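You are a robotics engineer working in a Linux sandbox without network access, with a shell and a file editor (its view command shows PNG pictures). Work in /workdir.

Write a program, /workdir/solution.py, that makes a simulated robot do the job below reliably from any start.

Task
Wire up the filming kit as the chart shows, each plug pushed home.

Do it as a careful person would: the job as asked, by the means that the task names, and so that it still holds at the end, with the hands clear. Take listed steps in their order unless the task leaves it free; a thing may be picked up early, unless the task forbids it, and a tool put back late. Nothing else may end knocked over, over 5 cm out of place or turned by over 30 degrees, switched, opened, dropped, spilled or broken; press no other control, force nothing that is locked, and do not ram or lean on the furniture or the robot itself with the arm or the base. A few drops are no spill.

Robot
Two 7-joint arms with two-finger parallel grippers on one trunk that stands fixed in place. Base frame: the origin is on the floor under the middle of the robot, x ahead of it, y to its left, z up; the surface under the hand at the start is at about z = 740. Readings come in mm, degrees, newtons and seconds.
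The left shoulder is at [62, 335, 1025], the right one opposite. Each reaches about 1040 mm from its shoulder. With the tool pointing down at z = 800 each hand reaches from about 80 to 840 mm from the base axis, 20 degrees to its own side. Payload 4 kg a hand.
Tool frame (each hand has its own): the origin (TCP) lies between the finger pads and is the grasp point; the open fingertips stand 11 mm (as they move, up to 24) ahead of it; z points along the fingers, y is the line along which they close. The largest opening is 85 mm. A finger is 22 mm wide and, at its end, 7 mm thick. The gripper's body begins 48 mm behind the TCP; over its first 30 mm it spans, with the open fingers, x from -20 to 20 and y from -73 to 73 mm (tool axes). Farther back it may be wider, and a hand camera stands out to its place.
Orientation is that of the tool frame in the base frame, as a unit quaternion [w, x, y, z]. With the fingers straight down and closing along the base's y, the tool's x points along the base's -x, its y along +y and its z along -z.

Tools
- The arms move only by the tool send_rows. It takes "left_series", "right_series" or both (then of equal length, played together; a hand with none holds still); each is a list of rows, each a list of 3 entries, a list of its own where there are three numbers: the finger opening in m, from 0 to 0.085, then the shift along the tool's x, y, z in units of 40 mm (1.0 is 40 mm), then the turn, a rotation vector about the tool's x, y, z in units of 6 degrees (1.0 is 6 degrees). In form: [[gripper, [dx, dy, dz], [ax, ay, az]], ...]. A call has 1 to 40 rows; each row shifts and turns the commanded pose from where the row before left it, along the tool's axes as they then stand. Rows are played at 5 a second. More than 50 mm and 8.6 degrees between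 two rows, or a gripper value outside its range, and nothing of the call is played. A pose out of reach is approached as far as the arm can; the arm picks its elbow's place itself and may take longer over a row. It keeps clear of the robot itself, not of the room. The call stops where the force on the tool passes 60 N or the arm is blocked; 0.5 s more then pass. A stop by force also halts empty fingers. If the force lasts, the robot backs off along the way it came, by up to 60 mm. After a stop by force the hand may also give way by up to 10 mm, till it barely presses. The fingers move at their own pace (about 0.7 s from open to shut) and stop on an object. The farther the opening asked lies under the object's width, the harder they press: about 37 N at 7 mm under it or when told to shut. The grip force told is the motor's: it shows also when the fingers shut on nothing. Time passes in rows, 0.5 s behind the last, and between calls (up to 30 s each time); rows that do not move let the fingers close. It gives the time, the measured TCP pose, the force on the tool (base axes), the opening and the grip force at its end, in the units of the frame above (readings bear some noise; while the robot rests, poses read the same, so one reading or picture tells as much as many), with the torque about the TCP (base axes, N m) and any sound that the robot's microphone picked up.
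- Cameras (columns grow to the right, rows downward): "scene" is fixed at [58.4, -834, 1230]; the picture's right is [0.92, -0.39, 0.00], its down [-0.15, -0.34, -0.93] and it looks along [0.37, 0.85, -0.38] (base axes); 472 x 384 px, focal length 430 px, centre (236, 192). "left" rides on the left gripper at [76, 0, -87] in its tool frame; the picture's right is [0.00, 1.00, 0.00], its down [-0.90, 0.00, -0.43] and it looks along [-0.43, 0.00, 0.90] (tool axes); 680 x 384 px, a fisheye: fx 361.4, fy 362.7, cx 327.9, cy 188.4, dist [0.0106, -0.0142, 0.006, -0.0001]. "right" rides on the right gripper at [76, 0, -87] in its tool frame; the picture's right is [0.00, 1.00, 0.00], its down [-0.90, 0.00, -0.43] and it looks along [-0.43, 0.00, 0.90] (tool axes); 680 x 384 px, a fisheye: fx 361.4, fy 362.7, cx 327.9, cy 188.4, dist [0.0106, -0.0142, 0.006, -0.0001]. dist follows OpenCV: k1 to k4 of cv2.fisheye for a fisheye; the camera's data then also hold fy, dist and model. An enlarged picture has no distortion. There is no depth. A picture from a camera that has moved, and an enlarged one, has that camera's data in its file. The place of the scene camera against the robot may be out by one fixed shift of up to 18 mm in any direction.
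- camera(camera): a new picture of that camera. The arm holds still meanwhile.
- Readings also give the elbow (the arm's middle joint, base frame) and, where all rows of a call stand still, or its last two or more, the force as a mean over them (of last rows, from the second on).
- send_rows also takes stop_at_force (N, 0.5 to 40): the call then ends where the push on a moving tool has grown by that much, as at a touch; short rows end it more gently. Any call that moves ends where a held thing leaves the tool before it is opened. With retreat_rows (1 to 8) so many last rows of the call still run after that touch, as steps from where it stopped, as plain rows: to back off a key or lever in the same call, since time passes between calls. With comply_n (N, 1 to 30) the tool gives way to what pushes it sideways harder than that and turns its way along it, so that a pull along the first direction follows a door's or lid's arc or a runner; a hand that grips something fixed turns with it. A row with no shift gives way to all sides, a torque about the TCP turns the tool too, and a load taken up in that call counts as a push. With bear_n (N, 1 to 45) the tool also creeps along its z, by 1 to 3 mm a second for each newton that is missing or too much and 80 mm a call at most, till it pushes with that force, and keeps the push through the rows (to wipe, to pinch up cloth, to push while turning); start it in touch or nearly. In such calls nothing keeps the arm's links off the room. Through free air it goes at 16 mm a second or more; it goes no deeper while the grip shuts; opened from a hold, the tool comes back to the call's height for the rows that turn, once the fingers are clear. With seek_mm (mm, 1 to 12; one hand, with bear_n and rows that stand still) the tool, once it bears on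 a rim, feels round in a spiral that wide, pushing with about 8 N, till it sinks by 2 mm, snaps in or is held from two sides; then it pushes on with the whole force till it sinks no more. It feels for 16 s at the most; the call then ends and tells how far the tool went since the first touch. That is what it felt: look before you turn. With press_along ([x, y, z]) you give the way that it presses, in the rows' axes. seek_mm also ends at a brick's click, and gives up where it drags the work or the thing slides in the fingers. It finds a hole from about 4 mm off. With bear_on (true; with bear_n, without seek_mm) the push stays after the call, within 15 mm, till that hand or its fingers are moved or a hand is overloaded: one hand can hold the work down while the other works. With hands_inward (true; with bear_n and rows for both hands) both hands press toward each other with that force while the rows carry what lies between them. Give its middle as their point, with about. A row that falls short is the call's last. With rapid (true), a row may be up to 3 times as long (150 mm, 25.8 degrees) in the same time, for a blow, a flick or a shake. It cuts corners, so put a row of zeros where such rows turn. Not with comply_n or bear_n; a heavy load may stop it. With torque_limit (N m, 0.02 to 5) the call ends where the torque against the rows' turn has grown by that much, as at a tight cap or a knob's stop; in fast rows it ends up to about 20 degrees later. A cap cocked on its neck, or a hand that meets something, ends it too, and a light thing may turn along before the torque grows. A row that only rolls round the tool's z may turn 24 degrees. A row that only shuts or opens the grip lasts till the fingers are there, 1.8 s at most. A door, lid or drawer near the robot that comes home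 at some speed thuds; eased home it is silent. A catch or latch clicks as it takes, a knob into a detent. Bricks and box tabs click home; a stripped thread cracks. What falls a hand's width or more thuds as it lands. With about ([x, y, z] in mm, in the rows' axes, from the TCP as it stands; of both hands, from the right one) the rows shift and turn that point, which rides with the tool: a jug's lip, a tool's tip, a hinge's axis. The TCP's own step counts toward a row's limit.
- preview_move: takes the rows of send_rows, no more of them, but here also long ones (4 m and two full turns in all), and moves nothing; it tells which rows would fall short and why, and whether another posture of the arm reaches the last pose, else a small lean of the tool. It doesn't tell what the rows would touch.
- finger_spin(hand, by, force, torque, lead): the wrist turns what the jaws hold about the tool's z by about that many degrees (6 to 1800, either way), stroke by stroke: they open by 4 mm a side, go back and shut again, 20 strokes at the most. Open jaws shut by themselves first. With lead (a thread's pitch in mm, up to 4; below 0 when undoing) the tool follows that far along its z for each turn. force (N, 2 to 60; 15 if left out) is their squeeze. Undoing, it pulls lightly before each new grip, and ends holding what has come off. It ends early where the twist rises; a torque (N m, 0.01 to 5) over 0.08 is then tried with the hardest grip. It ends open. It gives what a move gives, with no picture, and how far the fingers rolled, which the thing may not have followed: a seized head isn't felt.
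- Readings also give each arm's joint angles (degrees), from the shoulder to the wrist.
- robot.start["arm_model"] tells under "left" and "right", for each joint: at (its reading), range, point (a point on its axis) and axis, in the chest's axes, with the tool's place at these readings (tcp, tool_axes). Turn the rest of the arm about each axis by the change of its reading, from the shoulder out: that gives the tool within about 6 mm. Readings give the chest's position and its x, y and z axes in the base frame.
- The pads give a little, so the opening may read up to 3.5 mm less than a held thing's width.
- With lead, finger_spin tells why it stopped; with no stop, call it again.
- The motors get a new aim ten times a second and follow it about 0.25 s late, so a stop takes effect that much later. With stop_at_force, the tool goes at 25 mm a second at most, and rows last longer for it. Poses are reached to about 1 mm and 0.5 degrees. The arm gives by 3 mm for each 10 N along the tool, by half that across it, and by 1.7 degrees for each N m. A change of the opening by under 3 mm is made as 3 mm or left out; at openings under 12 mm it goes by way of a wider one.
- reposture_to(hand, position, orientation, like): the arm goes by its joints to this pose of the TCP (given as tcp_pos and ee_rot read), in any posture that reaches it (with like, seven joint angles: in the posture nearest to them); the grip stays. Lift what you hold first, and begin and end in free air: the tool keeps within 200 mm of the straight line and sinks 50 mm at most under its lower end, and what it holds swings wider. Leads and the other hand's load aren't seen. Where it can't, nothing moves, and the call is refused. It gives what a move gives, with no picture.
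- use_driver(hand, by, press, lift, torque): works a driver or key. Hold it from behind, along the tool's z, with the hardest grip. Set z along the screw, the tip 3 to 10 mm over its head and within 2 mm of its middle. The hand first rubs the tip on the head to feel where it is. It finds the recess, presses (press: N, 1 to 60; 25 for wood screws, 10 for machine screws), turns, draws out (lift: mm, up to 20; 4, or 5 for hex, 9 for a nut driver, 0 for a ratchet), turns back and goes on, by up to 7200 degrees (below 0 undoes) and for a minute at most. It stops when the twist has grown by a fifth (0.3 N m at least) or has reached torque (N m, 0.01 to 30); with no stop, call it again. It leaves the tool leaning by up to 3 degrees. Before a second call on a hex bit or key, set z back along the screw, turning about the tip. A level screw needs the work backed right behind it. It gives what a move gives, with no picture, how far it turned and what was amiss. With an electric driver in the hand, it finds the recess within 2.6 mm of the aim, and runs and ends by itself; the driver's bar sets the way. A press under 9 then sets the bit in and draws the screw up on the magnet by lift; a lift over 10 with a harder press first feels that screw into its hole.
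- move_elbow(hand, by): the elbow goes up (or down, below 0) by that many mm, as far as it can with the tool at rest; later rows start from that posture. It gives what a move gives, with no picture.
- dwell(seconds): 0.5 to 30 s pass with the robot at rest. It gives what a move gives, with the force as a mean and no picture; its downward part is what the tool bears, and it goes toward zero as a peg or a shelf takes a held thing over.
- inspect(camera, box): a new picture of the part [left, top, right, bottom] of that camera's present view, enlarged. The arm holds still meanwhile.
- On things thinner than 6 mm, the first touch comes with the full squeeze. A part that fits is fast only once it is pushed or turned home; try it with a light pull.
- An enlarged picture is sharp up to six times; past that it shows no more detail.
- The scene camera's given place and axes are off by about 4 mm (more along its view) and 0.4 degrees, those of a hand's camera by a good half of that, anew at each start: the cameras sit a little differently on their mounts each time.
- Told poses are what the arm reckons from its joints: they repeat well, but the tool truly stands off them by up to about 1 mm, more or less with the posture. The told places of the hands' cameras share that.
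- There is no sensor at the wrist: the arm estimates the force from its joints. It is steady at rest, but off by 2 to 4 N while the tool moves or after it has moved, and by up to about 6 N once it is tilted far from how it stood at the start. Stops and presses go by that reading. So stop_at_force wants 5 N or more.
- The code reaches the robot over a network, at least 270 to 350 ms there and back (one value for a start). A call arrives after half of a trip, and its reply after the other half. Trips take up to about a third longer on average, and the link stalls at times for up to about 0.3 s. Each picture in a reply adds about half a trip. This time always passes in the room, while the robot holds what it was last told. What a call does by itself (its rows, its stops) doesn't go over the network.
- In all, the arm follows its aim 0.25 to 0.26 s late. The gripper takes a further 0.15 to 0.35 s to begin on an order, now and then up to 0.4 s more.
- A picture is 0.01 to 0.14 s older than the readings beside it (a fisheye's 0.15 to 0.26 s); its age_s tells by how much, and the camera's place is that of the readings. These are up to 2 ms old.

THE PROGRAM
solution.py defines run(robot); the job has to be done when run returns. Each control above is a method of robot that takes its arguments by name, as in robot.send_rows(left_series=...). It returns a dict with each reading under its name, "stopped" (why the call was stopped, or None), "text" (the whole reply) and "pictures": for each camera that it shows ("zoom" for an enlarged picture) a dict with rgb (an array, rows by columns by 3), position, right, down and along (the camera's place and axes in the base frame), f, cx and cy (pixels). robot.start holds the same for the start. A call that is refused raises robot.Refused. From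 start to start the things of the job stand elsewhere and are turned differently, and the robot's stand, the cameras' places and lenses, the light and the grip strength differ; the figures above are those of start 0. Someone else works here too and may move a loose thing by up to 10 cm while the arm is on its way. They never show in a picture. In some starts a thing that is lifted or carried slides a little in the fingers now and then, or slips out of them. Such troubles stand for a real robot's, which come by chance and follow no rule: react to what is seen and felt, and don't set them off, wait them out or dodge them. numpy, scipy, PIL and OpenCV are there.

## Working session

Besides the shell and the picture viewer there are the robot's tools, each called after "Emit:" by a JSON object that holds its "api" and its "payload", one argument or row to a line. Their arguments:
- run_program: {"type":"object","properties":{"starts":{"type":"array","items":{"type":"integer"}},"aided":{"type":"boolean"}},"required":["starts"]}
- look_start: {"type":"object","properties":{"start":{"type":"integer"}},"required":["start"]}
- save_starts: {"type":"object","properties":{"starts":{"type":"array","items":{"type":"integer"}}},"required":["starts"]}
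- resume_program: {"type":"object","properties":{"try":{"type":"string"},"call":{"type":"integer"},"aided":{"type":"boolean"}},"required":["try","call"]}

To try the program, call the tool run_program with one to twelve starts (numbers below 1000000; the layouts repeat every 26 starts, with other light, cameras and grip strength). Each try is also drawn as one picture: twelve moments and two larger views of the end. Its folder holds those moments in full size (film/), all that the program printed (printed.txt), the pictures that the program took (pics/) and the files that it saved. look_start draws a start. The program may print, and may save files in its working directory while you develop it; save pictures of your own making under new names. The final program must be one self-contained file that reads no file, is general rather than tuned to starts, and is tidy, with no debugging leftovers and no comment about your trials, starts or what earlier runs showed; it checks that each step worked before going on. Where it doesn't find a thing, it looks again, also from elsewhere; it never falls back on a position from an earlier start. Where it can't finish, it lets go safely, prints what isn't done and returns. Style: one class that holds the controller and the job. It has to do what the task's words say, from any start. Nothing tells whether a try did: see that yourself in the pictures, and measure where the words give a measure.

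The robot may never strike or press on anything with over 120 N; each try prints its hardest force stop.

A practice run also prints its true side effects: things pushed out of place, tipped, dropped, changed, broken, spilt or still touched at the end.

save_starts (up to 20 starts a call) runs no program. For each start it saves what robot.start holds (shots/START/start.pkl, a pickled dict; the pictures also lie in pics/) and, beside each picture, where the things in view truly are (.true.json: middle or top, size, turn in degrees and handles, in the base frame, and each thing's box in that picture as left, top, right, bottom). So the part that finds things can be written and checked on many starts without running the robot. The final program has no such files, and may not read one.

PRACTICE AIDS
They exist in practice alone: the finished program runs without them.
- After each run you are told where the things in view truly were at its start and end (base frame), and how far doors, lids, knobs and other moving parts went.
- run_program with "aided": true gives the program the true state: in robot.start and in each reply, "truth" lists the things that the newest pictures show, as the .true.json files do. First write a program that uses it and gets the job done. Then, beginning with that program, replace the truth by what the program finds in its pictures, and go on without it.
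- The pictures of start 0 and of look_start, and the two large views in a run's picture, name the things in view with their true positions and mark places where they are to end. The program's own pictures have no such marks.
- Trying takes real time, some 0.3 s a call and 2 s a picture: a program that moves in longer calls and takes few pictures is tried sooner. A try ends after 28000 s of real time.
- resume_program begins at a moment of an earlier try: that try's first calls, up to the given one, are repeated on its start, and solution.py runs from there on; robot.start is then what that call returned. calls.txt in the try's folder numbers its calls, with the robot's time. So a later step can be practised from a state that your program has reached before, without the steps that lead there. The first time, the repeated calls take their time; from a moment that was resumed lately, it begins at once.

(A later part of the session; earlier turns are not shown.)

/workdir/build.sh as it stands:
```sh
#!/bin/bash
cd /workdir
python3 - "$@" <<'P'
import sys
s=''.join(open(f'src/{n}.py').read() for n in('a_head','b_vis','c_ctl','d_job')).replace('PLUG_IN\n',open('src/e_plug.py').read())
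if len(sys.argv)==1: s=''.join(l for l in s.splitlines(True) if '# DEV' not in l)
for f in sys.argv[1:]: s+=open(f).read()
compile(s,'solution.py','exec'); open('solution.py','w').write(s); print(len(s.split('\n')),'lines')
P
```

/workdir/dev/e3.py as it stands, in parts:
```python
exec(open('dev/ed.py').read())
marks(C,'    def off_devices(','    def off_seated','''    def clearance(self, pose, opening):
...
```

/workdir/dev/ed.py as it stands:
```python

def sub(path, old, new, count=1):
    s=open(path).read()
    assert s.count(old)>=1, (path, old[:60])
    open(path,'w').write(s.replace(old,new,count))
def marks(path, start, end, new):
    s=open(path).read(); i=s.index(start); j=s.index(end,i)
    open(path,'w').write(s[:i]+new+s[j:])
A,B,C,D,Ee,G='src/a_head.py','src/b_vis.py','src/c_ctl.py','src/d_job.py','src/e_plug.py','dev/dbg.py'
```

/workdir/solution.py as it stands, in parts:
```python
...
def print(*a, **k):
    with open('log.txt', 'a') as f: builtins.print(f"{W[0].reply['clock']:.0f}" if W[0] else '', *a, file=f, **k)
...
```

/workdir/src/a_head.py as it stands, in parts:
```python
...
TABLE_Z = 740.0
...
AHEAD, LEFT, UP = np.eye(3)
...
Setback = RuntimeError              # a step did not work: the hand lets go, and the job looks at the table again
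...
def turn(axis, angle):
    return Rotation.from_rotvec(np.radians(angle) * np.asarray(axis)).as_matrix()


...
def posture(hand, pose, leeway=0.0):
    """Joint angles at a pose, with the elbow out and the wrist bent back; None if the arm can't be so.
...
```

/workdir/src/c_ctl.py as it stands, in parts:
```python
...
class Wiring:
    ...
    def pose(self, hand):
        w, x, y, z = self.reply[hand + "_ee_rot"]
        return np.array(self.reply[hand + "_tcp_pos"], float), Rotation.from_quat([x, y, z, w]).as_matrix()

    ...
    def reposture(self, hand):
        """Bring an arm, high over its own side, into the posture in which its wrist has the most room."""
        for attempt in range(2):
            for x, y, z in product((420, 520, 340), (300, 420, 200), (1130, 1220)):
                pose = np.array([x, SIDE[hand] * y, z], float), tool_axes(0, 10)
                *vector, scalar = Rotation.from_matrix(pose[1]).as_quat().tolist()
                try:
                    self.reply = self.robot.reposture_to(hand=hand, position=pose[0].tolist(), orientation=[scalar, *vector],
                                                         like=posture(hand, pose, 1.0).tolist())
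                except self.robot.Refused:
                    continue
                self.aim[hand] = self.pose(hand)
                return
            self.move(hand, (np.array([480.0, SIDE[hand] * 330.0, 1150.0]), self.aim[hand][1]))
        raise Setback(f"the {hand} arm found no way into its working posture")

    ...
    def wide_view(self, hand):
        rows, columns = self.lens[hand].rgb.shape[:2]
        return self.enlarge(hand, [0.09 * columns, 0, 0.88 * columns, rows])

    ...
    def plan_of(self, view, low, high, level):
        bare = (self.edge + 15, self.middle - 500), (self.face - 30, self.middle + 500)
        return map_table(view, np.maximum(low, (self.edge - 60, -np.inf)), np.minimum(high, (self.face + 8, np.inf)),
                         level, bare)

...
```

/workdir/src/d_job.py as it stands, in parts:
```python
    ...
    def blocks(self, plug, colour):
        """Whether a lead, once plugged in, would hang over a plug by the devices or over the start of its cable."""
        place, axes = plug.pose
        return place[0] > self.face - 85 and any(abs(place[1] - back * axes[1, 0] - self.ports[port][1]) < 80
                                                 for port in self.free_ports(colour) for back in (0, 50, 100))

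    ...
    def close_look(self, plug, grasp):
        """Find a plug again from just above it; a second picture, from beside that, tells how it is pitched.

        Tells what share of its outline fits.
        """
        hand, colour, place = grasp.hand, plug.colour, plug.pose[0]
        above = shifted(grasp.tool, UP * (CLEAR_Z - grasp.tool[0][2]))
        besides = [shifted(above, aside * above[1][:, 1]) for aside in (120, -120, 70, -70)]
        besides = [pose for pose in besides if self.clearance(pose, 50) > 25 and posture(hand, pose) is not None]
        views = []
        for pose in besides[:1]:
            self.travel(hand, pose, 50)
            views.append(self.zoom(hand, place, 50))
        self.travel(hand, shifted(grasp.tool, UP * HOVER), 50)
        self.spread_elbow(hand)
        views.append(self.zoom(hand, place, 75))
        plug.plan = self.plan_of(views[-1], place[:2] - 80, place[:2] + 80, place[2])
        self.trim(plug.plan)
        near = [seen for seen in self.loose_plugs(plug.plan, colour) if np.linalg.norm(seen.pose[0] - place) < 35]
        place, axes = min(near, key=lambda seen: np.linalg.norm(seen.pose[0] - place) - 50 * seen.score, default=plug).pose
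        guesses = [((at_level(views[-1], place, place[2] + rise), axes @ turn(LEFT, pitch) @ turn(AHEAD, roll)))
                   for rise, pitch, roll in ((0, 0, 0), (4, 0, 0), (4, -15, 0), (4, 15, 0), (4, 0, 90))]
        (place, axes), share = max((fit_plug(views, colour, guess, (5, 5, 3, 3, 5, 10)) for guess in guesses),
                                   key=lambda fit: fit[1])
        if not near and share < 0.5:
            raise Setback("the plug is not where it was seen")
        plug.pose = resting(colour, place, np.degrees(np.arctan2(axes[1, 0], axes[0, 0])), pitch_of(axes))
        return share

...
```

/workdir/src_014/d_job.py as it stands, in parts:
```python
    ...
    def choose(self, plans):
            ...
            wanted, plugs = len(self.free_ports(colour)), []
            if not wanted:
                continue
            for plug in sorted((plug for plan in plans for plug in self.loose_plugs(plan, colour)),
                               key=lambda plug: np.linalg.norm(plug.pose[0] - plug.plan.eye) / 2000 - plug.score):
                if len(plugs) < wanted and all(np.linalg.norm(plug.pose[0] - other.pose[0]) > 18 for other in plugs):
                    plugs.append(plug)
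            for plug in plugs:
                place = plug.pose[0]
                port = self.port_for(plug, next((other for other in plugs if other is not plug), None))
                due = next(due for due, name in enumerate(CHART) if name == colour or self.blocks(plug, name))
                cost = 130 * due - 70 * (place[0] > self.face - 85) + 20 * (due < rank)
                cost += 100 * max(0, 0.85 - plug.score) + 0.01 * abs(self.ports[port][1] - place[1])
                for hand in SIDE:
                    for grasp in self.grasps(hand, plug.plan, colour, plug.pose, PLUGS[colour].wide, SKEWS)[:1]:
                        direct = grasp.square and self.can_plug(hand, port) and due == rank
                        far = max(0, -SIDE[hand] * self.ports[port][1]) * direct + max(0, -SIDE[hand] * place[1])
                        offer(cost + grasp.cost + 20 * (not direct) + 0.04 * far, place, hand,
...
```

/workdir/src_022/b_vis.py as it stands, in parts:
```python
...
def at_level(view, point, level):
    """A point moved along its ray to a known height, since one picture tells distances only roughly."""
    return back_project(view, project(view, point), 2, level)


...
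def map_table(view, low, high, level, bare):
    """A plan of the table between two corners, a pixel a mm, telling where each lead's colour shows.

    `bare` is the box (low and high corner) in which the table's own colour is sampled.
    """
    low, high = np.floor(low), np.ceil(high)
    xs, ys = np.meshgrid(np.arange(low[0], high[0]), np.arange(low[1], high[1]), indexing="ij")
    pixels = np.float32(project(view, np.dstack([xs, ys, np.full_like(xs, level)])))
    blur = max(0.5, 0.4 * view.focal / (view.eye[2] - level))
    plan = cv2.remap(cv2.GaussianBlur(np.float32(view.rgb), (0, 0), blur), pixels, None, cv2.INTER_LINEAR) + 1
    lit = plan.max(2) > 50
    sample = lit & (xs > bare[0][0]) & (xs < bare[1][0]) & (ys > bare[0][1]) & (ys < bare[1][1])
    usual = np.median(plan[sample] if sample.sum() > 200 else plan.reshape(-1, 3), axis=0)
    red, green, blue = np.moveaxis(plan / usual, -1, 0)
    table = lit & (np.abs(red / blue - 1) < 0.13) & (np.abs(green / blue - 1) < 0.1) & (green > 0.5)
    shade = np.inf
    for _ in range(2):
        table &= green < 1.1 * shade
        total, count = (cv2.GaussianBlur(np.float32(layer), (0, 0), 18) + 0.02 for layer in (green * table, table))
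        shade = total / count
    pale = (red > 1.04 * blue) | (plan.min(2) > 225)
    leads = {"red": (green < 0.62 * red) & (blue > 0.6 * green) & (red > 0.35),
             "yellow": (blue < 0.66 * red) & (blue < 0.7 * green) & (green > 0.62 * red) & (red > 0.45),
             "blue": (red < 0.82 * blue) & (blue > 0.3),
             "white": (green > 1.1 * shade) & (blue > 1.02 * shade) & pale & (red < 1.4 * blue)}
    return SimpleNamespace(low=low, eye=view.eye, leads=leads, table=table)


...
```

View /workdir/v/a.png

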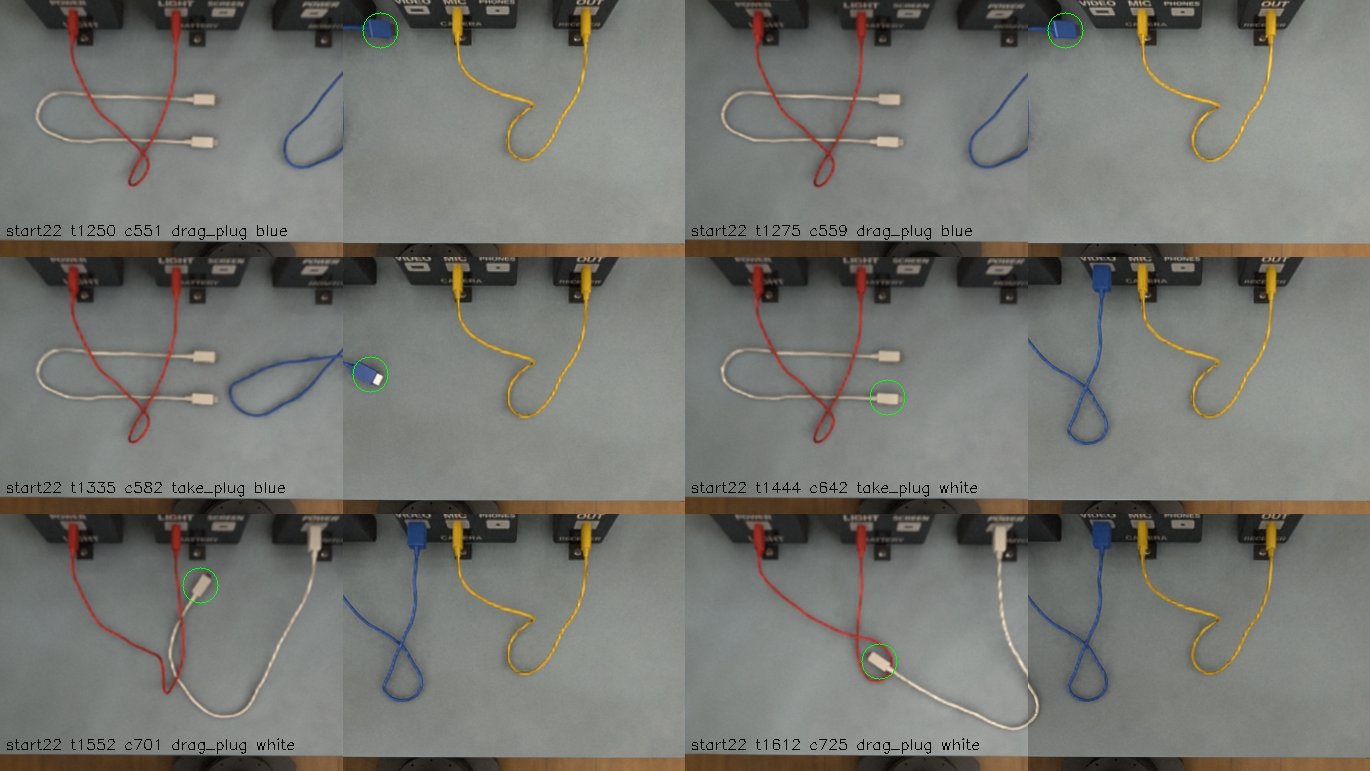

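```bash
cd /workdir; awk '$1>=1335 && $1<=1545' runs/028_start22/log.txt | cut -c1-170
```

```text
1335 STEP z102 c582 (333, 'take_plug', 'blue', array([425., -58., 746.]), 'left') edge 251.5
1335   take left head -128 score 0.96 CAMERA VIDEO
1344   port z103 [ 546.6 -140.1  790. ] [-2.6 -4.1  0. ]
1352   close z105 [425.9 -58.3 750.8] [-115.5   18.7    0. ] sh 0.69 T[426.8 -56.4 750. ] -116 72
1371   down w 20.9 yaw -116 tilt 20 open 35 cost 4 sq True [-0.3 -0.2 -0.3]  [  -1.   74.  -74.   93. -118.  -56.   34.] 68
1371   inhand z106 w 20.9 [ 0.3  0.2 17.4] d [-4.8  0.  -1.6] [ 0.3 -1.3  0.3] sh 0.92 [428.  -54.  758.6] T[426.8 -56.4 759. ] -116 72
1381   inhand z107 w 21.3 [-3.   1.  20.1] d [ 4.2  0.7 -0.1] [-0.6 -1.7  0.3] sh 0.77 [ 501.9 -139.3  789.3] T[ 502.5 -139.   791. ] 0 91
1388    lined [-12.4   0.2  -0.1] [ 0.  -0.1 -0.1]
1390    push [-10.1   1.5   1.1] [-0.  1.  1.]  3 
1391    push [-7.4  1.   1. ] [-1.  1.  1.]  3 
1393    push [-6.2  0.6  1.1] [-2.  0.  1.]  3 
1394    push [-6.2  0.6  1.1] [-4.  1.  1.]  3 
1396    push [-6.1  0.7  1.2] [-8.  1.  2.]  6 
1398    push [-6.1  0.8  1.3] [-10.   0.   1.]  9 
1399    push [-6.1  0.6  1.1] [-14.   1.   2.]  12 
1401    push [-6.1  0.7  1.3] [-18.   0.   2.]  15 
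1403    push [-6.1  0.7  1.3] [-21.  -0.   2.]  18 
1410    lined [-12.2   0.1  -0. ] [ 0.  -0.3  0.2]
1411    push [-9.8  1.1  0.9] [-0. -1. -1.]  3 
1413    push [-8.2  1.   0.7] [-2. -1. -3.]  3 
1414    push [-7.5  0.8  0.4] [-5. -1. -2.]  3 
1416    push [-7.2  0.7  0.4] [-5. -0. -2.]  3 
1417    push [-6.5  0.5  0.8] [-7. -1. -2.]  6 
1419    push [-6.4  0.5  0.8] [-8. -0. -1.]  6 
1420    push [-5.6  0.5 -0. ] [-10.  -1.  -2.]  9 
1422    push [-5.2  0.5 -0. ] [-11.  -1.  -2.]  9 
1423    push [-4.4  0.5  0.3] [-14.  -1.  -1.]  12 
1425    push [-4.4  0.5  0.4] [-15.  -1.  -1.]  12 
1426    push [-3.7  0.4  0.5] [-17.  -1.  -2.]  15 
1428    push [-0.1  0.2 -0. ] [-17.  -3.  -3.] SNAP 18 
1430    push [-0.1  0.1 -0. ] [-23.  -1.  -2.]  18 
1434   gap CAMERA VIDEO 0.89 z108 T[ 534.5 -140.   791. ] 0 87
1444 STEP z110 c642 (395, 'take_plug', 'white', array([392. , 177. , 744.5]), 'left') edge 251.5
1444   take left head -90 score 0.99 MONITOR POWER
1452   port z111 [547.1  39.6 790. ] [-2.1 -4.1  0. ]
1459   close z113 [392.9 175.1 744.5] [-91.9   0.    0. ] sh 0.81 T[391.9 176.3 744. ] -92 90
1478   down w 14.1 yaw -92 tilt 20 open 28 cost 4 sq True [-0.1 -0.   0. ]  [ -32.   54.  -58.  126. -122.  -28.   27.] 44
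1478   inhand z114 w 14.1 [ 1.   0.8 24.2] d [-3.7  0.6  0. ] [-0.2  0.9  0. ] sh 0.72 [393.9 178.8 752.4] T[392.9 176.3 753. ] -92 90
1491   inhand z115 w 14.1 [-0.4  1.4 24.7] d [1.5 0.7 0. ] [-0.3  0.3 -0.1] sh 0.87 [501.6  40.4 789.1] T[503.8  40.  790. ] 0 90
1498    lined [-9.8  0.2 -1. ] [0.  0.2 0.8]
1499    push [-7.8  0.7  1.2] [ 0. -1. -1.]  3 
1501    push [-5.6  0.8  1. ] [-1. -1. -1.]  3 
1503    push [-5.2  0.5  1.3] [-5. -1.  0.]  3 
1504    push [-5.2  0.5  1.3] [-9. -0.  1.]  6 
1506    push [-5.2  0.5  1.2] [-12.   0.   2.]  9 
1508    push [-5.1  0.5  1.3] [-15.  -0.   1.]  12 
1509    push [-5.1  0.5  1.3] [-18.   0.   2.]  15 
1511    push [-5.2  0.5  1.3] [-20.  -0.   1.]  18 
1517    lined [-10.3   0.2  -0. ] [ 0.  -0.1  0.3]
1519    push [-9.   0.2  1.3] [ 1. -0.  0.]  3 
1520    push [-7.5  0.2  0.9] [1. 0. 1.]  3 
1522    push [-7.2  0.3  0.9] [-1.  0.  0.]  3 
1523    push [-5.9  0.1  0.9] [-5. -0.  0.]  6 
1525    push [-5.5 -0.   1. ] [-7.  0.  2.]  6 
1526    push [-5.3  0.2  1.1] [-10.   0.   1.]  9 
1528    push [-4.7 -0.1  1.2] [-11.   0.   0.]  12 
1530    push [-3.3  0.3  1. ] [-13.   0.   0.]  15 
1531    push [-3.2  0.3  1.1] [-14.   0.  -0.]  15 
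1533    push [-3.1  0.3  1.2] [-17.   1.   1.]  18 
1534    push [-3.   0.3  1.2] [-21.   1.   1.]  21 
1536    push [-0.1  0.2  0.9] [-20.   1.  -0.] SNAP 24 
1538    push [-0.   0.3  0.9] [-23.   2.   1.]  24 
1542   gap MONITOR POWER 1.45 z116 T[534.8  40.  790. ] 0 89
```

```bash
cd /workdir; ./build.sh; awk 'length>120 {print FILENAME":"FNR": "length" "$0}' src/*.py; python3 - <<'E'
import ast,re,collections
s=open('solution.py').read(); t=ast.parse(s)
names=collections.Counter(re.findall(r'[A-Za-z_]\w*',s))
for n in ast.walk(t):
    if isinstance(n,(ast.FunctionDef,)) and names[n.name]<2: print('unused def',n.name)
    if isinstance(n,ast.FunctionDef):
        st=set(); ld=set()
        for m in ast.walk(n):
            if isinstance(m,ast.Name): (st if isinstance(m.ctx,ast.Store) else ld).add(m.id)
        for a in n.args.args: st.add(a.arg)
        u=st-ld-{'_','self'}
        if u: print(n.name,'unused',u)
for n in t.body:
    if isinstance(n,ast.Assign):
        for m in ast.walk(n.targets[0]):
            if isinstance(m,ast.Name) and names[m.id]<2: print('unused const',m.id)
E
sed -n '/def drag_plug/,/PLUG_IN/p' src/d_job.py
```

```text
1326 lines
src/a_head.py:168: 123     free = abs(joints[4]) < 166 + 6 * leeway and -111 - 4 * leeway < joints[5] < -10 and abs(joints[6]) < 160 + 10 * leeway
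src/c_ctl.py:71: 125                     self.reply = self.robot.reposture_to(hand=hand, position=pose[0].tolist(), orientation=[scalar, *vector],
src/c_ctl.py:255: 126             plans.append(self.plan_of(self.wide_view(hand), (-np.inf, place[1] - 390), (np.inf, place[1] + 390), TABLE_Z + 5))
src/d_job.py:205: 123         place, axes = min(near, key=lambda seen: np.linalg.norm(seen.pose[0] - place) - 50 * seen.score, default=plug).pose
src/d_job.py:237: 121         """Take a loose plug and put it into a port, if one is given and the grasp allows; else move it into the open."""
src/d_job.py:269: 121         """Whether a plug stands far enough out of the fingers, and at such an angle that the hand clears the devices."""
src/d_job.py:290: 121         """A held plug's pose in the tool frame, sought round `held` and at its height; and the share of it that fits."""
unused def __init__
reposture unused {'attempt'}
choose unused {'axes'}
    def drag_plug(self, plug, plans):
        """Find the cable of a plug that can't be taken as it lies, and draw the plug out by that."""
        colour, (place, axes) = plug.colour, plug.pose
        strands = [(plan, trace(plan, colour, place - 25 * axes[:, 0], heading(axes) + 180)) for plan in plans]
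        if all(len(strand) < 30 for _, strand in strands):
            strands += [found for found in self.strands(colour, plans) if np.linalg.norm(found[1][0] - place) < 100]
        plan, strand = max(strands, key=lambda found: len(found[1]))
        self.drag_out(colour, plan, np.vstack([place, strand]))

    def drag_out(self, colour, plan, strand):
        """Draw the end of a strand, whose plug can't be taken or doesn't show, into the open by its cable."""
        self.failures.append((colour, strand[0], None))
        options = []
        for index, hand in product(range(3, min(len(strand) - 2, 48), 2), SIDE):
            along = strand[index + 2] - strand[index - 2]
            stretch = strand[index], turn(UP, np.degrees(np.arctan2(along[1], along[0])))
            length = np.linalg.norm(np.diff(strand[:index + 1], axis=0), axis=1).sum()
            for grasp in self.grasps(hand, plan, colour, stretch, CORD, (0, -30, 30))[:1]:
                cost = grasp.cost + reach_over(hand, stretch[0])
                cost += 0.5 * length if self.hangs(strand) else 0.15 * abs(length - 55)
                cost += sum(0.5 * max(0, 160 - np.linalg.norm(stretch[0] - anchor)) for anchor in self.anchors(colour))
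                options.append((cost + 10 * self.failures_near(colour, stretch[0], hand), grasp, stretch, length))
        for _, grasp, stretch, length in sorted(options, key=lambda option: option[0]):
            if self.drag_way(grasp.hand, colour, grasp.tool, stretch[0], strand, length):
                break
        else:
            raise Setback(f"the {colour} cable can't be taken either")
        hand = grasp.hand
        self.failures.append((colour, stretch[0], hand))
        self.make_room(hand, stretch[0])
        self.travel(hand, shifted(grasp.tool, UP * HOVER), 50)
        self.spread_elbow(hand)
        close = self.plan_of(self.zoom(hand, stretch[0], 60), stretch[0][:2] - 50, stretch[0][:2] + 50, stretch[0][2])
        self.trim(close)
        stretch, share = settle(close, colour, stretch)
        options = self.grasps(hand, close, colour, stretch, CORD, (0, -15, 15, -30, 30))
        if share < 0.45 or not options:
            raise Setback("the cable is not where it was seen")
        way = self.drag_way(hand, colour, options[0].tool, stretch[0], strand, length)
        if not way:
            raise Setback("no room to draw the cable")
        self.make_room(hand, *(pose[0] for pose in way))
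        self.pick_up(options[0])
        for pose in way:
            poses = self.route(hand, self.aim[hand], pose, 20.0)
            arrived = poses and self.follow(hand, poses, stop_at_force=SNAG_FORCE)
        if not arrived:
            raise Setback("the cable caught on something")
        self.release(hand, shifted(way[-1], -UP * 25))

    def drag_way(self, hand, colour, tool, place, strand, length):
        """The poses through which a tool that holds a strand at a place, `length` from its end, brings that out."""
        ways = self.hoists(colour, place) if self.hangs(strand) else self.drags(colour, place, strand[0], length)
        for shifts in ways:
            way = [shifted(tool, shift) for shift in shifts]
            if (self.unhindered(shifted(way[-1], -UP * 25), 30, 15)
                    and all(posture(hand, pose) is not None for pose in way)
                    and all(self.route(hand, start, goal, 20.0) for start, goal in zip([tool] + way, way))):
                return way
        return None

    def drags(self, colour, place, end, length):
        """Shifts of a cable's place, up, across and down, that draw its end toward the open; the best first."""
        drags = []
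        for x, y in product(np.arange(self.edge + 40, self.face - 80, 25.0), np.arange(-300, 301, 30.0)):
            shift = np.array([x - place[0], y, 0])
            trailed = dragged(end, place, shift, length)
            if (self.within_cable(colour, place + shift, length - 20) and abs(place[1] + y - self.middle) < 480
                    and np.linalg.norm(trailed - end) > 50):
                cost = max(0, trailed[0] - self.face + 120) + max(0, self.edge + 90 - trailed[0])
                drags.append((cost + 0.1 * np.linalg.norm(shift), [UP * 70, shift + UP * 70, shift + UP * 25]))
        return [shifts for _, shifts in sorted(drags, key=lambda drag: drag[0])]

    def hoists(self, colour, place):
        """Shifts of a cable's place, high before its port and down to one side, that pull its end over the edge."""
        root = [*self.anchors(colour), np.array([self.face, place[1], PORT_Z])][0] - 45 * AHEAD
        slack = max(110.0, np.linalg.norm(place - root) - 35)
        outward = 1 if root[1] > self.ports[self.free_ports(colour)[0]][1] else -1
        for side, back, share in product((outward, -outward), (50, 95), (0.85, 0.6)):
            aside = side * share * np.sqrt(slack ** 2 - 100 ** 2)
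            yield (root - place + [-back, 0, np.sqrt(slack ** 2 - back ** 2)],
                   (root - place + [-90, aside, 0]) * [1, 1, 0] + UP * 25)

PLUG_IN
```

```bash
cd /workdir; cat > /tmp/e.py <<'E'
exec(open('dev/ed.py').read())
sub(A,'''    free = abs(joints[4]) < 166 + 6 * leeway and -111 - 4 * leeway < joints[5] < -10 and abs(joints[6]) < 160 + 10 * leeway
''','''    free = (abs(joints[4]) < 166 + 6 * leeway and -111 - 4 * leeway < joints[5] < -10
            and abs(joints[6]) < 160 + 10 * leeway)
''')
sub(C,'''                    self.reply = self.robot.reposture_to(hand=hand, position=pose[0].tolist(), orientation=[scalar, *vector],
                                                         like=posture(hand, pose, 1.0).tolist())
''','''                    self.reply = self.robot.reposture_to(
                        hand=hand, position=pose[0].tolist(), orientation=[scalar, *vector],
                        like=posture(hand, pose, 1.0).tolist())
''')
sub(C,"for attempt in range(2):","for _ in range(2):")
sub(C,'''            plans.append(self.plan_of(self.wide_view(hand), (-np.inf, place[1] - 390), (np.inf, place[1] + 390), TABLE_Z + 5))
''','''            low, high = (-np.inf, place[1] - 390), (np.inf, place[1] + 390)
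            plans.append(self.plan_of(self.wide_view(hand), low, high, TABLE_Z + 5))
''')
sub(D,'''        place, axes = min(near, key=lambda seen: np.linalg.norm(seen.pose[0] - place) - 50 * seen.score, default=plug).pose
''','''        found = min(near, key=lambda seen: np.linalg.norm(seen.pose[0] - place) - 50 * seen.score, default=plug)
        place, axes = found.pose
''')
sub(D,"Take a loose plug and put it into a port, if one is given and the grasp allows; else move it into the open.","Take a loose plug to a port, if one is given and the grasp allows; else move it into the open.")
sub(D,"Whether a plug stands far enough out of the fingers, and at such an angle that the hand clears the devices.","Whether a plug stands so far out of the fingers, and at such an angle, that the hand clears the devices.")
sub(D,"A held plug's pose in the tool frame, sought round `held` and at its height; and the share of it that fits.","A held plug's pose in the tool frame, sought round `held` and at its height; and the share that fits.")
sub(D,'''                place, axes = plug.pose
                urgency''','''                place = plug.pose[0]
                urgency''')
sub(D,"guesses = [((at_level(views[-1], place, place[2] + rise), axes @ turn(LEFT, pitch) @ turn(AHEAD, roll)))","guesses = [(at_level(views[-1], place, place[2] + rise), axes @ turn(LEFT, pitch) @ turn(AHEAD, roll))")
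sub(D,'''    def drag_out(self, colour, plan, strand):
        """Draw the end of a strand, whose plug can't be taken or doesn't show, into the open by its cable."""
        self.failures.append((colour, strand[0], None))
        options = []
''','''    def cable_hold(self, colour, plan, strand):
        """Where to take a strand so as to draw its end out: the grasp, the stretch and its length from that end."""
        options = []
''')
sub(D,'''                break
        else:
            raise Setback(f"the {colour} cable can't be taken either")
        hand = grasp.hand
''','''                return grasp, stretch, length
        raise Setback(f"the {colour} cable can't be taken either")

    def drag_out(self, colour, plan, strand):
        """Draw the end of a strand, whose plug can't be taken or doesn't show, into the open by its cable."""
        self.failures.append((colour, strand[0], None))
        grasp, stretch, length = self.cable_hold(colour, plan, strand)
        hand = grasp.hand
''')
E
python3 /tmp/e.py; awk 'length>120 {print FILENAME":"FNR": "length" "$0}' src/*.py; echo "MOST_STEPS=40" > dev/opt.py; ./build.sh dev/dbg.py dev/opt.py; python3 dev/st.py 028_start22 | cut -c1-200; rm -rf src_029; cp -r src src_029
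```

```text
1424 lines
028_start22 551 1.2 (251, 'drag_plug', ('blue', array([547., -72., 746.]), None), '') way right [417. -19. 742.] 225 115 180 [array([417., -19., 835.]), array([392., 161., 835.]), array([392., 161., 7
028_start22 559 1.2 (356, 'drag_plug', ('blue', array([547., -72., 746.]), None), '') way left [416.  41. 742.] 229 105 135 [array([416.,  41., 835.]), array([392., 161., 835.]), array([392., 161., 79
028_start22 582 1.3 (333, 'take_plug', ('blue', array([425., -57., 746.]), 'left'), 'CAMERA VIDEO') 
028_start22 642 1.1 (395, 'take_plug', ('white', array([392., 177., 744.]), 'left'), 'MONITOR POWER') 
028_start22 701 0.9 (380, 'drag_plug', ('white', array([490., 180., 744.]), None), '') way left [341. 200. 742.] 165 102 -144 [array([341., 200., 835.]), array([292.,  50., 835.]), array([292.,  50., 
028_start22 725 1.1 (477, 'take_plug', ('white', array([384., 190., 744.]), 'left'), None) head 53 -> [432.  56. 744.] -14 mid -19 port 159 0.1
```

Emit:
{"api": "run_program", "payload": {
  "starts": [28,29,30,31,32,33,34,35,36,37,38,39],
  "aided": false
}}

```text
start 28: the program ran to its end; ended at 1327 s after 630 calls; force stops 0; side effects: none; picture: runs/029_start28/film.png
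truly, at the start (base frame, mm): red lead middle [518.0, -379.0, 743.0]; red plug middle [492.0, -243.0, 746.0], turned -2.0 degrees; red plug middle [553.0, -245.0, 746.0], turned -2.0 degrees; white lead middle [419.0, 167.0, 743.0]; white plug middle [400.0, 63.0, 744.0], turned 147.0 degrees; white plug middle [450.0, 30.0, 744.0], turned 147.0 degrees; blue lead middle [534.0, 243.0, 743.0]; blue plug middle [451.0, 142.0, 746.0], turned 142.0 degrees; blue plug middle [498.0, 105.0, 746.0], turned 142.0 degrees; yellow lead middle [512.0, -155.0, 744.0]; yellow plug middle [463.0, -39.0, 746.0], turned 10.0 degrees; yellow plug middle [522.0, -28.0, 746.0], turned 10.0 degrees
truly, at the end (base frame, mm): red lead middle [465.0, 279.0, 766.0]; red plug middle [585.0, 215.0, 790.0], turned -91.0 degrees; red plug middle [585.0, 345.0, 790.0], turned -90.0 degrees; white lead middle [473.0, 95.0, 765.0]; white plug middle [583.0, 155.0, 790.0], turned -91.0 degrees; white plug middle [583.0, 40.0, 790.0], turned -90.0 degrees; blue lead middle [457.0, -107.0, 767.0]; blue plug middle [584.0, -140.0, 790.0], turned -90.0 degrees; blue plug middle [584.0, -30.0, 791.0], turned -90.0 degrees; yellow lead middle [466.0, -272.0, 763.0]; yellow plug middle [587.0, -190.0, 790.0], turned -90.0 degrees; yellow plug middle [587.0, -350.0, 790.0], turned -90.0 degrees
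1327 All eight plugs are home.

start 29: the program ran to its end; ended at 2926 s after 1170 calls; force stops 0; side effects: none; picture: runs/029_start29/film.png
truly, at the start (base frame, mm): red lead middle [356.0, -254.0, 744.0]; red plug middle [257.0, -157.0, 746.0], turned 35.0 degrees; red plug middle [308.0, -124.0, 746.0], turned 32.0 degrees; white lead middle [369.0, 236.0, 743.0]; white plug middle [329.0, 103.0, 744.0], turned 176.0 degrees; white plug middle [390.0, 104.0, 745.0], turned 174.0 degrees; blue lead middle [394.0, 98.0, 743.0]; blue plug middle [394.0, -41.0, 746.0], turned -167.0 degrees; blue plug middle [452.0, -28.0, 746.0], turned -167.0 degrees; yellow lead middle [344.0, -283.0, 745.0]; yellow plug middle [390.0, -150.0, 746.0], turned -31.0 degrees; yellow plug middle [440.0, -181.0, 746.0], turned -39.0 degrees; wiring chart middle [774.0, -103.0, 873.0], turned -94.0 degrees
truly, at the end (base frame, mm): red lead middle [433.0, 83.0, 774.0]; red plug middle [483.0, 113.0, 790.0], turned -88.0 degrees; red plug middle [484.0, 243.0, 790.0], turned -86.0 degrees; white lead middle [363.0, 1.0, 760.0]; white plug middle [446.0, -162.0, 746.0], turned -165.0 degrees; white plug middle [483.0, 55.0, 790.0], turned -90.0 degrees; blue lead middle [419.0, -142.0, 763.0]; blue plug middle [484.0, -240.0, 789.0], turned -91.0 degrees; blue plug middle [484.0, -130.0, 790.0], turned 90.0 degrees; yellow lead middle [416.0, -143.0, 765.0]; yellow plug middle [350.0, -185.0, 747.0], turned 89.0 degrees; yellow plug middle [486.0, -290.0, 790.0], turned -92.0 degrees
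2925 Not done: no plug is home in RECEIVER OUT.

start 30: the program ran to its end; ended at 1883 s after 889 calls; force stops 0; side effects: none; picture: runs/029_start30/film.png
truly, at the start (base frame, mm): red lead middle [227.0, -324.0, 743.0]; red plug middle [237.0, -186.0, 746.0], turned -17.0 degrees; red plug middle [295.0, -203.0, 746.0], turned -17.0 degrees; white lead middle [357.0, 116.0, 743.0]; white plug middle [322.0, -17.0, 744.0], turned 178.0 degrees; white plug middle [382.0, -19.0, 744.0], turned 178.0 degrees; blue lead middle [461.0, 173.0, 744.0]; blue plug middle [406.0, 61.0, 746.0], turned 149.0 degrees; blue plug middle [457.0, 30.0, 746.0], turned 149.0 degrees; yellow lead middle [434.0, -315.0, 743.0]; yellow plug middle [365.0, -200.0, 746.0], turned 28.0 degrees; yellow plug middle [418.0, -171.0, 746.0], turned 28.0 degrees; wiring chart middle [706.0, -120.0, 873.0], turned -72.0 degrees
truly, at the end (base frame, mm): red lead middle [274.0, 308.0, 739.0]; red plug middle [182.0, 310.0, 553.0], turned 7.0 degrees; red plug middle [484.0, 296.0, 790.0], turned -92.0 degrees; white lead middle [359.0, 27.0, 763.0]; white plug middle [483.0, 105.0, 790.0], turned 90.0 degrees; white plug middle [366.0, -75.0, 754.0], turned -53.0 degrees; blue lead middle [378.0, -99.0, 766.0]; blue plug middle [484.0, -80.0, 790.0], turned -90.0 degrees; blue plug middle [484.0, -190.0, 790.0], turned -91.0 degrees; yellow lead middle [357.0, -310.0, 766.0]; yellow plug middle [487.0, -240.0, 790.0], turned -90.0 degrees; yellow plug middle [487.0, -400.0, 790.0], turned -90.0 degrees
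1883 Not done: no plug is home in BATTERY LIGHT.

start 31: the program ran to its end; ended at 1126 s after 562 calls; force stops 0; side effects: none; picture: runs/029_start31/film.png
truly, at the start (base frame, mm): red lead middle [418.0, -319.0, 743.0]; red plug middle [386.0, -185.0, 746.0], turned 1.0 degrees; red plug middle [446.0, -184.0, 746.0], turned 1.0 degrees; white lead middle [281.0, 310.0, 742.0]; white plug middle [301.0, 174.0, 744.0], turned -159.0 degrees; white plug middle [357.0, 196.0, 744.0], turned -159.0 degrees; blue lead middle [410.0, 182.0, 743.0]; blue plug middle [377.0, 45.0, 746.0], turned -174.0 degrees; blue plug middle [437.0, 51.0, 746.0], turned -174.0 degrees; yellow lead middle [496.0, -201.0, 743.0]; yellow plug middle [477.0, -62.0, 746.0], turned -4.0 degrees; yellow plug middle [536.0, -66.0, 746.0], turned -7.0 degrees
truly, at the end (base frame, mm): red lead middle [407.0, 340.0, 764.0]; red plug middle [535.0, 395.0, 790.0], turned -90.0 degrees; red plug middle [535.0, 265.0, 790.0], turned -90.0 degrees; white lead middle [404.0, 151.0, 766.0]; white plug middle [533.0, 90.0, 790.0], turned -90.0 degrees; white plug middle [533.0, 205.0, 789.0], turned -90.0 degrees; blue lead middle [406.0, -17.0, 765.0]; blue plug middle [534.0, -90.0, 790.0], turned -90.0 degrees; blue plug middle [534.0, 20.0, 790.0], turned -90.0 degrees; yellow lead middle [422.0, -260.0, 773.0]; yellow plug middle [537.0, -140.0, 790.0], turned -90.0 degrees; yellow plug middle [537.0, -300.0, 790.0], turned -90.0 degrees
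1125 All eight plugs are home.

start 32: the program ran to its end; ended at 1098 s after 529 calls; force stops 0; side effects: none; picture: runs/029_start32/film.png
truly, at the start (base frame, mm): red lead middle [355.0, -349.0, 743.0]; red plug middle [332.0, -212.0, 746.0], turned -3.0 degrees; red plug middle [393.0, -216.0, 746.0], turned -3.0 degrees; white lead middle [438.0, 152.0, 743.0]; white plug middle [364.0, 41.0, 744.0], turned 155.0 degrees; white plug middle [418.0, 16.0, 744.0], turned 155.0 degrees; blue lead middle [281.0, 234.0, 743.0]; blue plug middle [290.0, 96.0, 746.0], turned -164.0 degrees; blue plug middle [347.0, 113.0, 746.0], turned -164.0 degrees; yellow lead middle [352.0, -194.0, 743.0]; yellow plug middle [372.0, -55.0, 746.0], turned -21.0 degrees; yellow plug middle [429.0, -76.0, 746.0], turned -20.0 degrees; wiring chart middle [690.0, -120.0, 873.0], turned -89.0 degrees
truly, at the end (base frame, mm): red lead middle [422.0, 325.0, 769.0]; red plug middle [485.0, 215.0, 790.0], turned -90.0 degrees; red plug middle [485.0, 345.0, 790.0], turned -91.0 degrees; white lead middle [445.0, 126.0, 753.0]; white plug middle [482.0, 40.0, 790.0], turned -91.0 degrees; white plug middle [419.0, 17.0, 744.0], turned 150.0 degrees; blue lead middle [354.0, -75.0, 765.0]; blue plug middle [484.0, -140.0, 790.0], turned -90.0 degrees; blue plug middle [484.0, -30.0, 790.0], turned -90.0 degrees; yellow lead middle [356.0, -273.0, 765.0]; yellow plug middle [487.0, -190.0, 790.0], turned -90.0 degrees; yellow plug middle [487.0, -350.0, 790.0], turned -90.0 degrees
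1098 Not done: no plug is home in BATTERY SCREEN.

start 33: the program ran to its end; ended at 1264 s after 580 calls; force stops 0; side effects: none; picture: runs/029_start33/film.png
truly, at the start (base frame, mm): red lead middle [312.0, -125.0, 743.0]; red plug middle [262.0, 4.0, 746.0], turned 9.0 degrees; red plug middle [322.0, 13.0, 746.0], turned 9.0 degrees; white lead middle [234.0, 215.0, 743.0]; white plug middle [249.0, 79.0, 744.0], turned -161.0 degrees; white plug middle [306.0, 99.0, 744.0], turned -161.0 degrees; blue lead middle [395.0, 233.0, 743.0]; blue plug middle [361.0, 99.0, 746.0], turned 179.0 degrees; blue plug middle [421.0, 97.0, 746.0], turned 179.0 degrees; yellow lead middle [435.0, -320.0, 743.0]; yellow plug middle [386.0, -188.0, 746.0], turned 9.0 degrees; yellow plug middle [446.0, -179.0, 746.0], turned 9.0 degrees; wiring chart middle [779.0, 33.0, 873.0], turned -88.0 degrees
truly, at the end (base frame, mm): red lead middle [376.0, 273.0, 766.0]; red plug middle [485.0, 345.0, 790.0], turned -90.0 degrees; red plug middle [485.0, 215.0, 790.0], turned -90.0 degrees; white lead middle [354.0, 101.0, 766.0]; white plug middle [483.0, 40.0, 790.0], turned -90.0 degrees; white plug middle [483.0, 155.0, 790.0], turned -90.0 degrees; blue lead middle [355.0, -73.0, 764.0]; blue plug middle [484.0, -140.0, 790.0], turned -90.0 degrees; blue plug middle [484.0, -30.0, 790.0], turned -90.0 degrees; yellow lead middle [391.0, -289.0, 763.0]; yellow plug middle [487.0, -190.0, 790.0], turned -90.0 degrees; yellow plug middle [487.0, -350.0, 790.0], turned -91.0 degrees
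1264 All eight plugs are home.

start 34: the program ran to its end; ended at 1246 s after 617 calls; force stops 0; side effects: none; picture: runs/029_start34/film.png
truly, at the start (base frame, mm): red lead middle [303.0, -229.0, 743.0]; red plug middle [338.0, -95.0, 746.0], turned -27.0 degrees; red plug middle [391.0, -122.0, 746.0], turned -27.0 degrees; white lead middle [303.0, 178.0, 743.0]; white plug middle [275.0, 44.0, 744.0], turned -179.0 degrees; white plug middle [335.0, 45.0, 744.0], turned -179.0 degrees; blue lead middle [440.0, 151.0, 743.0]; blue plug middle [407.0, 17.0, 746.0], turned 179.0 degrees; blue plug middle [467.0, 15.0, 746.0], turned 179.0 degrees; yellow lead middle [441.0, -396.0, 743.0]; yellow plug middle [378.0, -283.0, 746.0], turned 33.0 degrees; yellow plug middle [428.0, -250.0, 746.0], turned 33.0 degrees; wiring chart middle [772.0, -58.0, 873.0], turned -90.0 degrees
truly, at the end (base frame, mm): red lead middle [366.0, 167.0, 770.0]; red plug middle [485.0, 115.0, 790.0], turned -98.0 degrees; red plug middle [485.0, 244.0, 790.0], turned -88.0 degrees; white lead middle [354.0, -8.0, 765.0]; white plug middle [483.0, -60.0, 790.0], turned -90.0 degrees; white plug middle [483.0, 55.0, 790.0], turned -90.0 degrees; blue lead middle [355.0, -189.0, 766.0]; blue plug middle [484.0, -240.0, 790.0], turned -90.0 degrees; blue plug middle [484.0, -130.0, 790.0], turned -90.0 degrees; yellow lead middle [372.0, -377.0, 766.0]; yellow plug middle [487.0, -450.0, 790.0], turned -90.0 degrees; yellow plug middle [487.0, -290.0, 790.0], turned -89.0 degrees
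1246 All eight plugs are home.

start 35: the program ran to its end; ended at 1109 s after 529 calls; force stops 0; side effects: none; picture: runs/029_start35/film.png
truly, at the start (base frame, mm): red lead middle [419.0, -267.0, 743.0]; red plug middle [443.0, -131.0, 746.0], turned -22.0 degrees; red plug middle [498.0, -154.0, 746.0], turned -22.0 degrees; white lead middle [344.0, 255.0, 743.0]; white plug middle [330.0, 119.0, 744.0], turned -173.0 degrees; white plug middle [390.0, 126.0, 744.0], turned -173.0 degrees; blue lead middle [423.0, 268.0, 743.0]; blue plug middle [432.0, 130.0, 746.0], turned -164.0 degrees; blue plug middle [489.0, 146.0, 746.0], turned -164.0 degrees; yellow lead middle [519.0, -144.0, 743.0]; yellow plug middle [478.0, -34.0, 746.0], turned 36.0 degrees; yellow plug middle [527.0, 2.0, 746.0], turned 36.0 degrees
truly, at the end (base frame, mm): red lead middle [455.0, 342.0, 768.0]; red plug middle [585.0, 395.0, 790.0], turned -90.0 degrees; red plug middle [585.0, 265.0, 791.0], turned -91.0 degrees; white lead middle [501.0, 204.0, 762.0]; white plug middle [583.0, 90.0, 790.0], turned -91.0 degrees; white plug middle [583.0, 205.0, 790.0], turned -90.0 degrees; blue lead middle [456.0, -29.0, 760.0]; blue plug middle [584.0, -90.0, 790.0], turned -90.0 degrees; blue plug middle [584.0, 20.0, 789.0], turned -90.0 degrees; yellow lead middle [475.0, -227.0, 764.0]; yellow plug middle [587.0, -300.0, 790.0], turned -90.0 degrees; yellow plug middle [587.0, -140.0, 790.0], turned -90.0 degrees
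1109 All eight plugs are home.

start 36: the program ran to its end; ended at 1222 s after 537 calls; force stops 0; side effects: none; picture: runs/029_start36/film.png
truly, at the start (base frame, mm): red lead middle [278.0, -293.0, 743.0]; red plug middle [244.0, -158.0, 746.0], turned 2.0 degrees; red plug middle [304.0, -157.0, 746.0], turned 2.0 degrees; white lead middle [241.0, 131.0, 742.0]; white plug middle [288.0, 3.0, 744.0], turned -147.0 degrees; white plug middle [339.0, 35.0, 744.0], turned -147.0 degrees; blue lead middle [446.0, 292.0, 743.0]; blue plug middle [386.0, 176.0, 746.0], turned 154.0 degrees; blue plug middle [440.0, 150.0, 746.0], turned 154.0 degrees; yellow lead middle [451.0, -179.0, 743.0]; yellow plug middle [411.0, -52.0, 746.0], turned 17.0 degrees; yellow plug middle [469.0, -35.0, 746.0], turned 17.0 degrees
truly, at the end (base frame, mm): red lead middle [355.0, 332.0, 773.0]; red plug middle [485.0, 395.0, 790.0], turned 90.0 degrees; red plug middle [484.0, 265.0, 789.0], turned -90.0 degrees; white lead middle [379.0, 183.0, 764.0]; white plug middle [483.0, 90.0, 790.0], turned -91.0 degrees; white plug middle [483.0, 205.0, 790.0], turned -90.0 degrees; blue lead middle [357.0, -47.0, 760.0]; blue plug middle [484.0, -90.0, 790.0], turned -90.0 degrees; blue plug middle [484.0, 20.0, 789.0], turned -89.0 degrees; yellow lead middle [358.0, -207.0, 765.0]; yellow plug middle [487.0, -140.0, 790.0], turned -90.0 degrees; yellow plug middle [487.0, -300.0, 790.0], turned -90.0 degrees
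1222 All eight plugs are home.

start 37: the program ran to its end; ended at 1202 s after 594 calls; force stops 0; side effects: none; picture: runs/029_start37/film.png
truly, at the start (base frame, mm): red lead middle [337.0, -201.0, 743.0]; red plug middle [331.0, -63.0, 746.0], turned -10.0 degrees; red plug middle [391.0, -73.0, 746.0], turned -10.0 degrees; white lead middle [405.0, 156.0, 743.0]; white plug middle [346.0, 32.0, 744.0], turned 167.0 degrees; white plug middle [405.0, 19.0, 744.0], turned 167.0 degrees; blue lead middle [542.0, 221.0, 743.0]; blue plug middle [466.0, 106.0, 746.0], turned 159.0 degrees; blue plug middle [522.0, 85.0, 746.0], turned 159.0 degrees; yellow lead middle [525.0, -199.0, 743.0]; yellow plug middle [531.0, -59.0, 746.0], turned -15.0 degrees; yellow plug middle [589.0, -74.0, 746.0], turned -15.0 degrees
truly, at the end (base frame, mm): red lead middle [463.0, 284.0, 776.0]; red plug middle [585.0, 215.0, 790.0], turned -90.0 degrees; red plug middle [585.0, 345.0, 790.0], turned -90.0 degrees; white lead middle [499.0, 151.0, 762.0]; white plug middle [583.0, 41.0, 790.0], turned -92.0 degrees; white plug middle [583.0, 155.0, 791.0], turned -90.0 degrees; blue lead middle [455.0, -74.0, 763.0]; blue plug middle [584.0, -141.0, 789.0], turned -87.0 degrees; blue plug middle [584.0, -30.0, 790.0], turned -90.0 degrees; yellow lead middle [505.0, -331.0, 771.0]; yellow plug middle [587.0, -190.0, 790.0], turned -89.0 degrees; yellow plug middle [587.0, -350.0, 790.0], turned -90.0 degrees
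1202 All eight plugs are home.

start 38: the program ran to its end; ended at 1280 s after 586 calls; force stops 0; side effects: none; picture: runs/029_start38/film.png
truly, at the start (base frame, mm): red lead middle [248.0, -143.0, 743.0]; red plug middle [243.0, -5.0, 746.0], turned -10.0 degrees; red plug middle [302.0, -16.0, 746.0], turned -10.0 degrees; white lead middle [234.0, 350.0, 743.0]; white plug middle [247.0, 210.0, 744.0], turned -163.0 degrees; white plug middle [294.0, 234.0, 744.0], turned -168.0 degrees; blue lead middle [337.0, 295.0, 744.0]; blue plug middle [390.0, 169.0, 746.0], turned -146.0 degrees; blue plug middle [439.0, 202.0, 746.0], turned -144.0 degrees; yellow lead middle [454.0, -248.0, 743.0]; yellow plug middle [396.0, -134.0, 746.0], turned 32.0 degrees; yellow plug middle [447.0, -103.0, 746.0], turned 32.0 degrees
truly, at the end (base frame, mm): red lead middle [357.0, 384.0, 771.0]; red plug middle [485.0, 445.0, 790.0], turned -90.0 degrees; red plug middle [485.0, 315.0, 790.0], turned 90.0 degrees; white lead middle [365.0, 198.0, 769.0]; white plug middle [483.0, 140.0, 790.0], turned -91.0 degrees; white plug middle [483.0, 255.0, 790.0], turned -90.0 degrees; blue lead middle [363.0, 23.0, 764.0]; blue plug middle [484.0, 69.0, 789.0], turned -88.0 degrees; blue plug middle [484.0, -40.0, 790.0], turned -90.0 degrees; yellow lead middle [370.0, -173.0, 767.0]; yellow plug middle [487.0, -250.0, 790.0], turned -90.0 degrees; yellow plug middle [487.0, -90.0, 790.0], turned -89.0 degrees
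1279 All eight plugs are home.

start 39: the program ran to its end; ended at 2179 s after 929 calls; force stops 2, the hardest at 78 N; side effects: none; picture: runs/029_start39/film.png
truly, at the start (base frame, mm): red lead middle [313.0, -223.0, 744.0]; red plug middle [251.0, -97.0, 746.0], turned 15.0 degrees; red plug middle [311.0, -85.0, 746.0], turned 13.0 degrees; white lead middle [235.0, 170.0, 742.0]; white plug middle [272.0, 39.0, 744.0], turned -152.0 degrees; white plug middle [325.0, 67.0, 744.0], turned -152.0 degrees; blue lead middle [464.0, 210.0, 743.0]; blue plug middle [434.0, 104.0, 746.0], turned 144.0 degrees; blue plug middle [482.0, 69.0, 746.0], turned 144.0 degrees; yellow lead middle [371.0, -272.0, 744.0]; yellow plug middle [357.0, -132.0, 746.0], turned -6.0 degrees; yellow plug middle [417.0, -138.0, 746.0], turned -7.0 degrees
truly, at the end (base frame, mm): red lead middle [436.0, 181.0, 781.0]; red plug middle [484.0, 343.0, 790.0], turned -86.0 degrees; red plug middle [483.0, 214.0, 790.0], turned -87.0 degrees; white lead middle [353.0, 100.0, 774.0]; white plug middle [482.0, 40.0, 791.0], turned -91.0 degrees; white plug middle [483.0, 155.0, 791.0], turned -90.0 degrees; blue lead middle [363.0, -78.0, 764.0]; blue plug middle [484.0, -139.0, 790.0], turned -92.0 degrees; blue plug middle [482.0, -28.0, 789.0], turned -95.0 degrees; yellow lead middle [440.0, -45.0, 785.0]; yellow plug middle [476.0, -41.0, 746.0], turned 180.0 degrees; yellow plug middle [487.0, -190.0, 790.0], turned 88.0 degrees
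2178 Not done: no plug is home in RECEIVER OUT.
```

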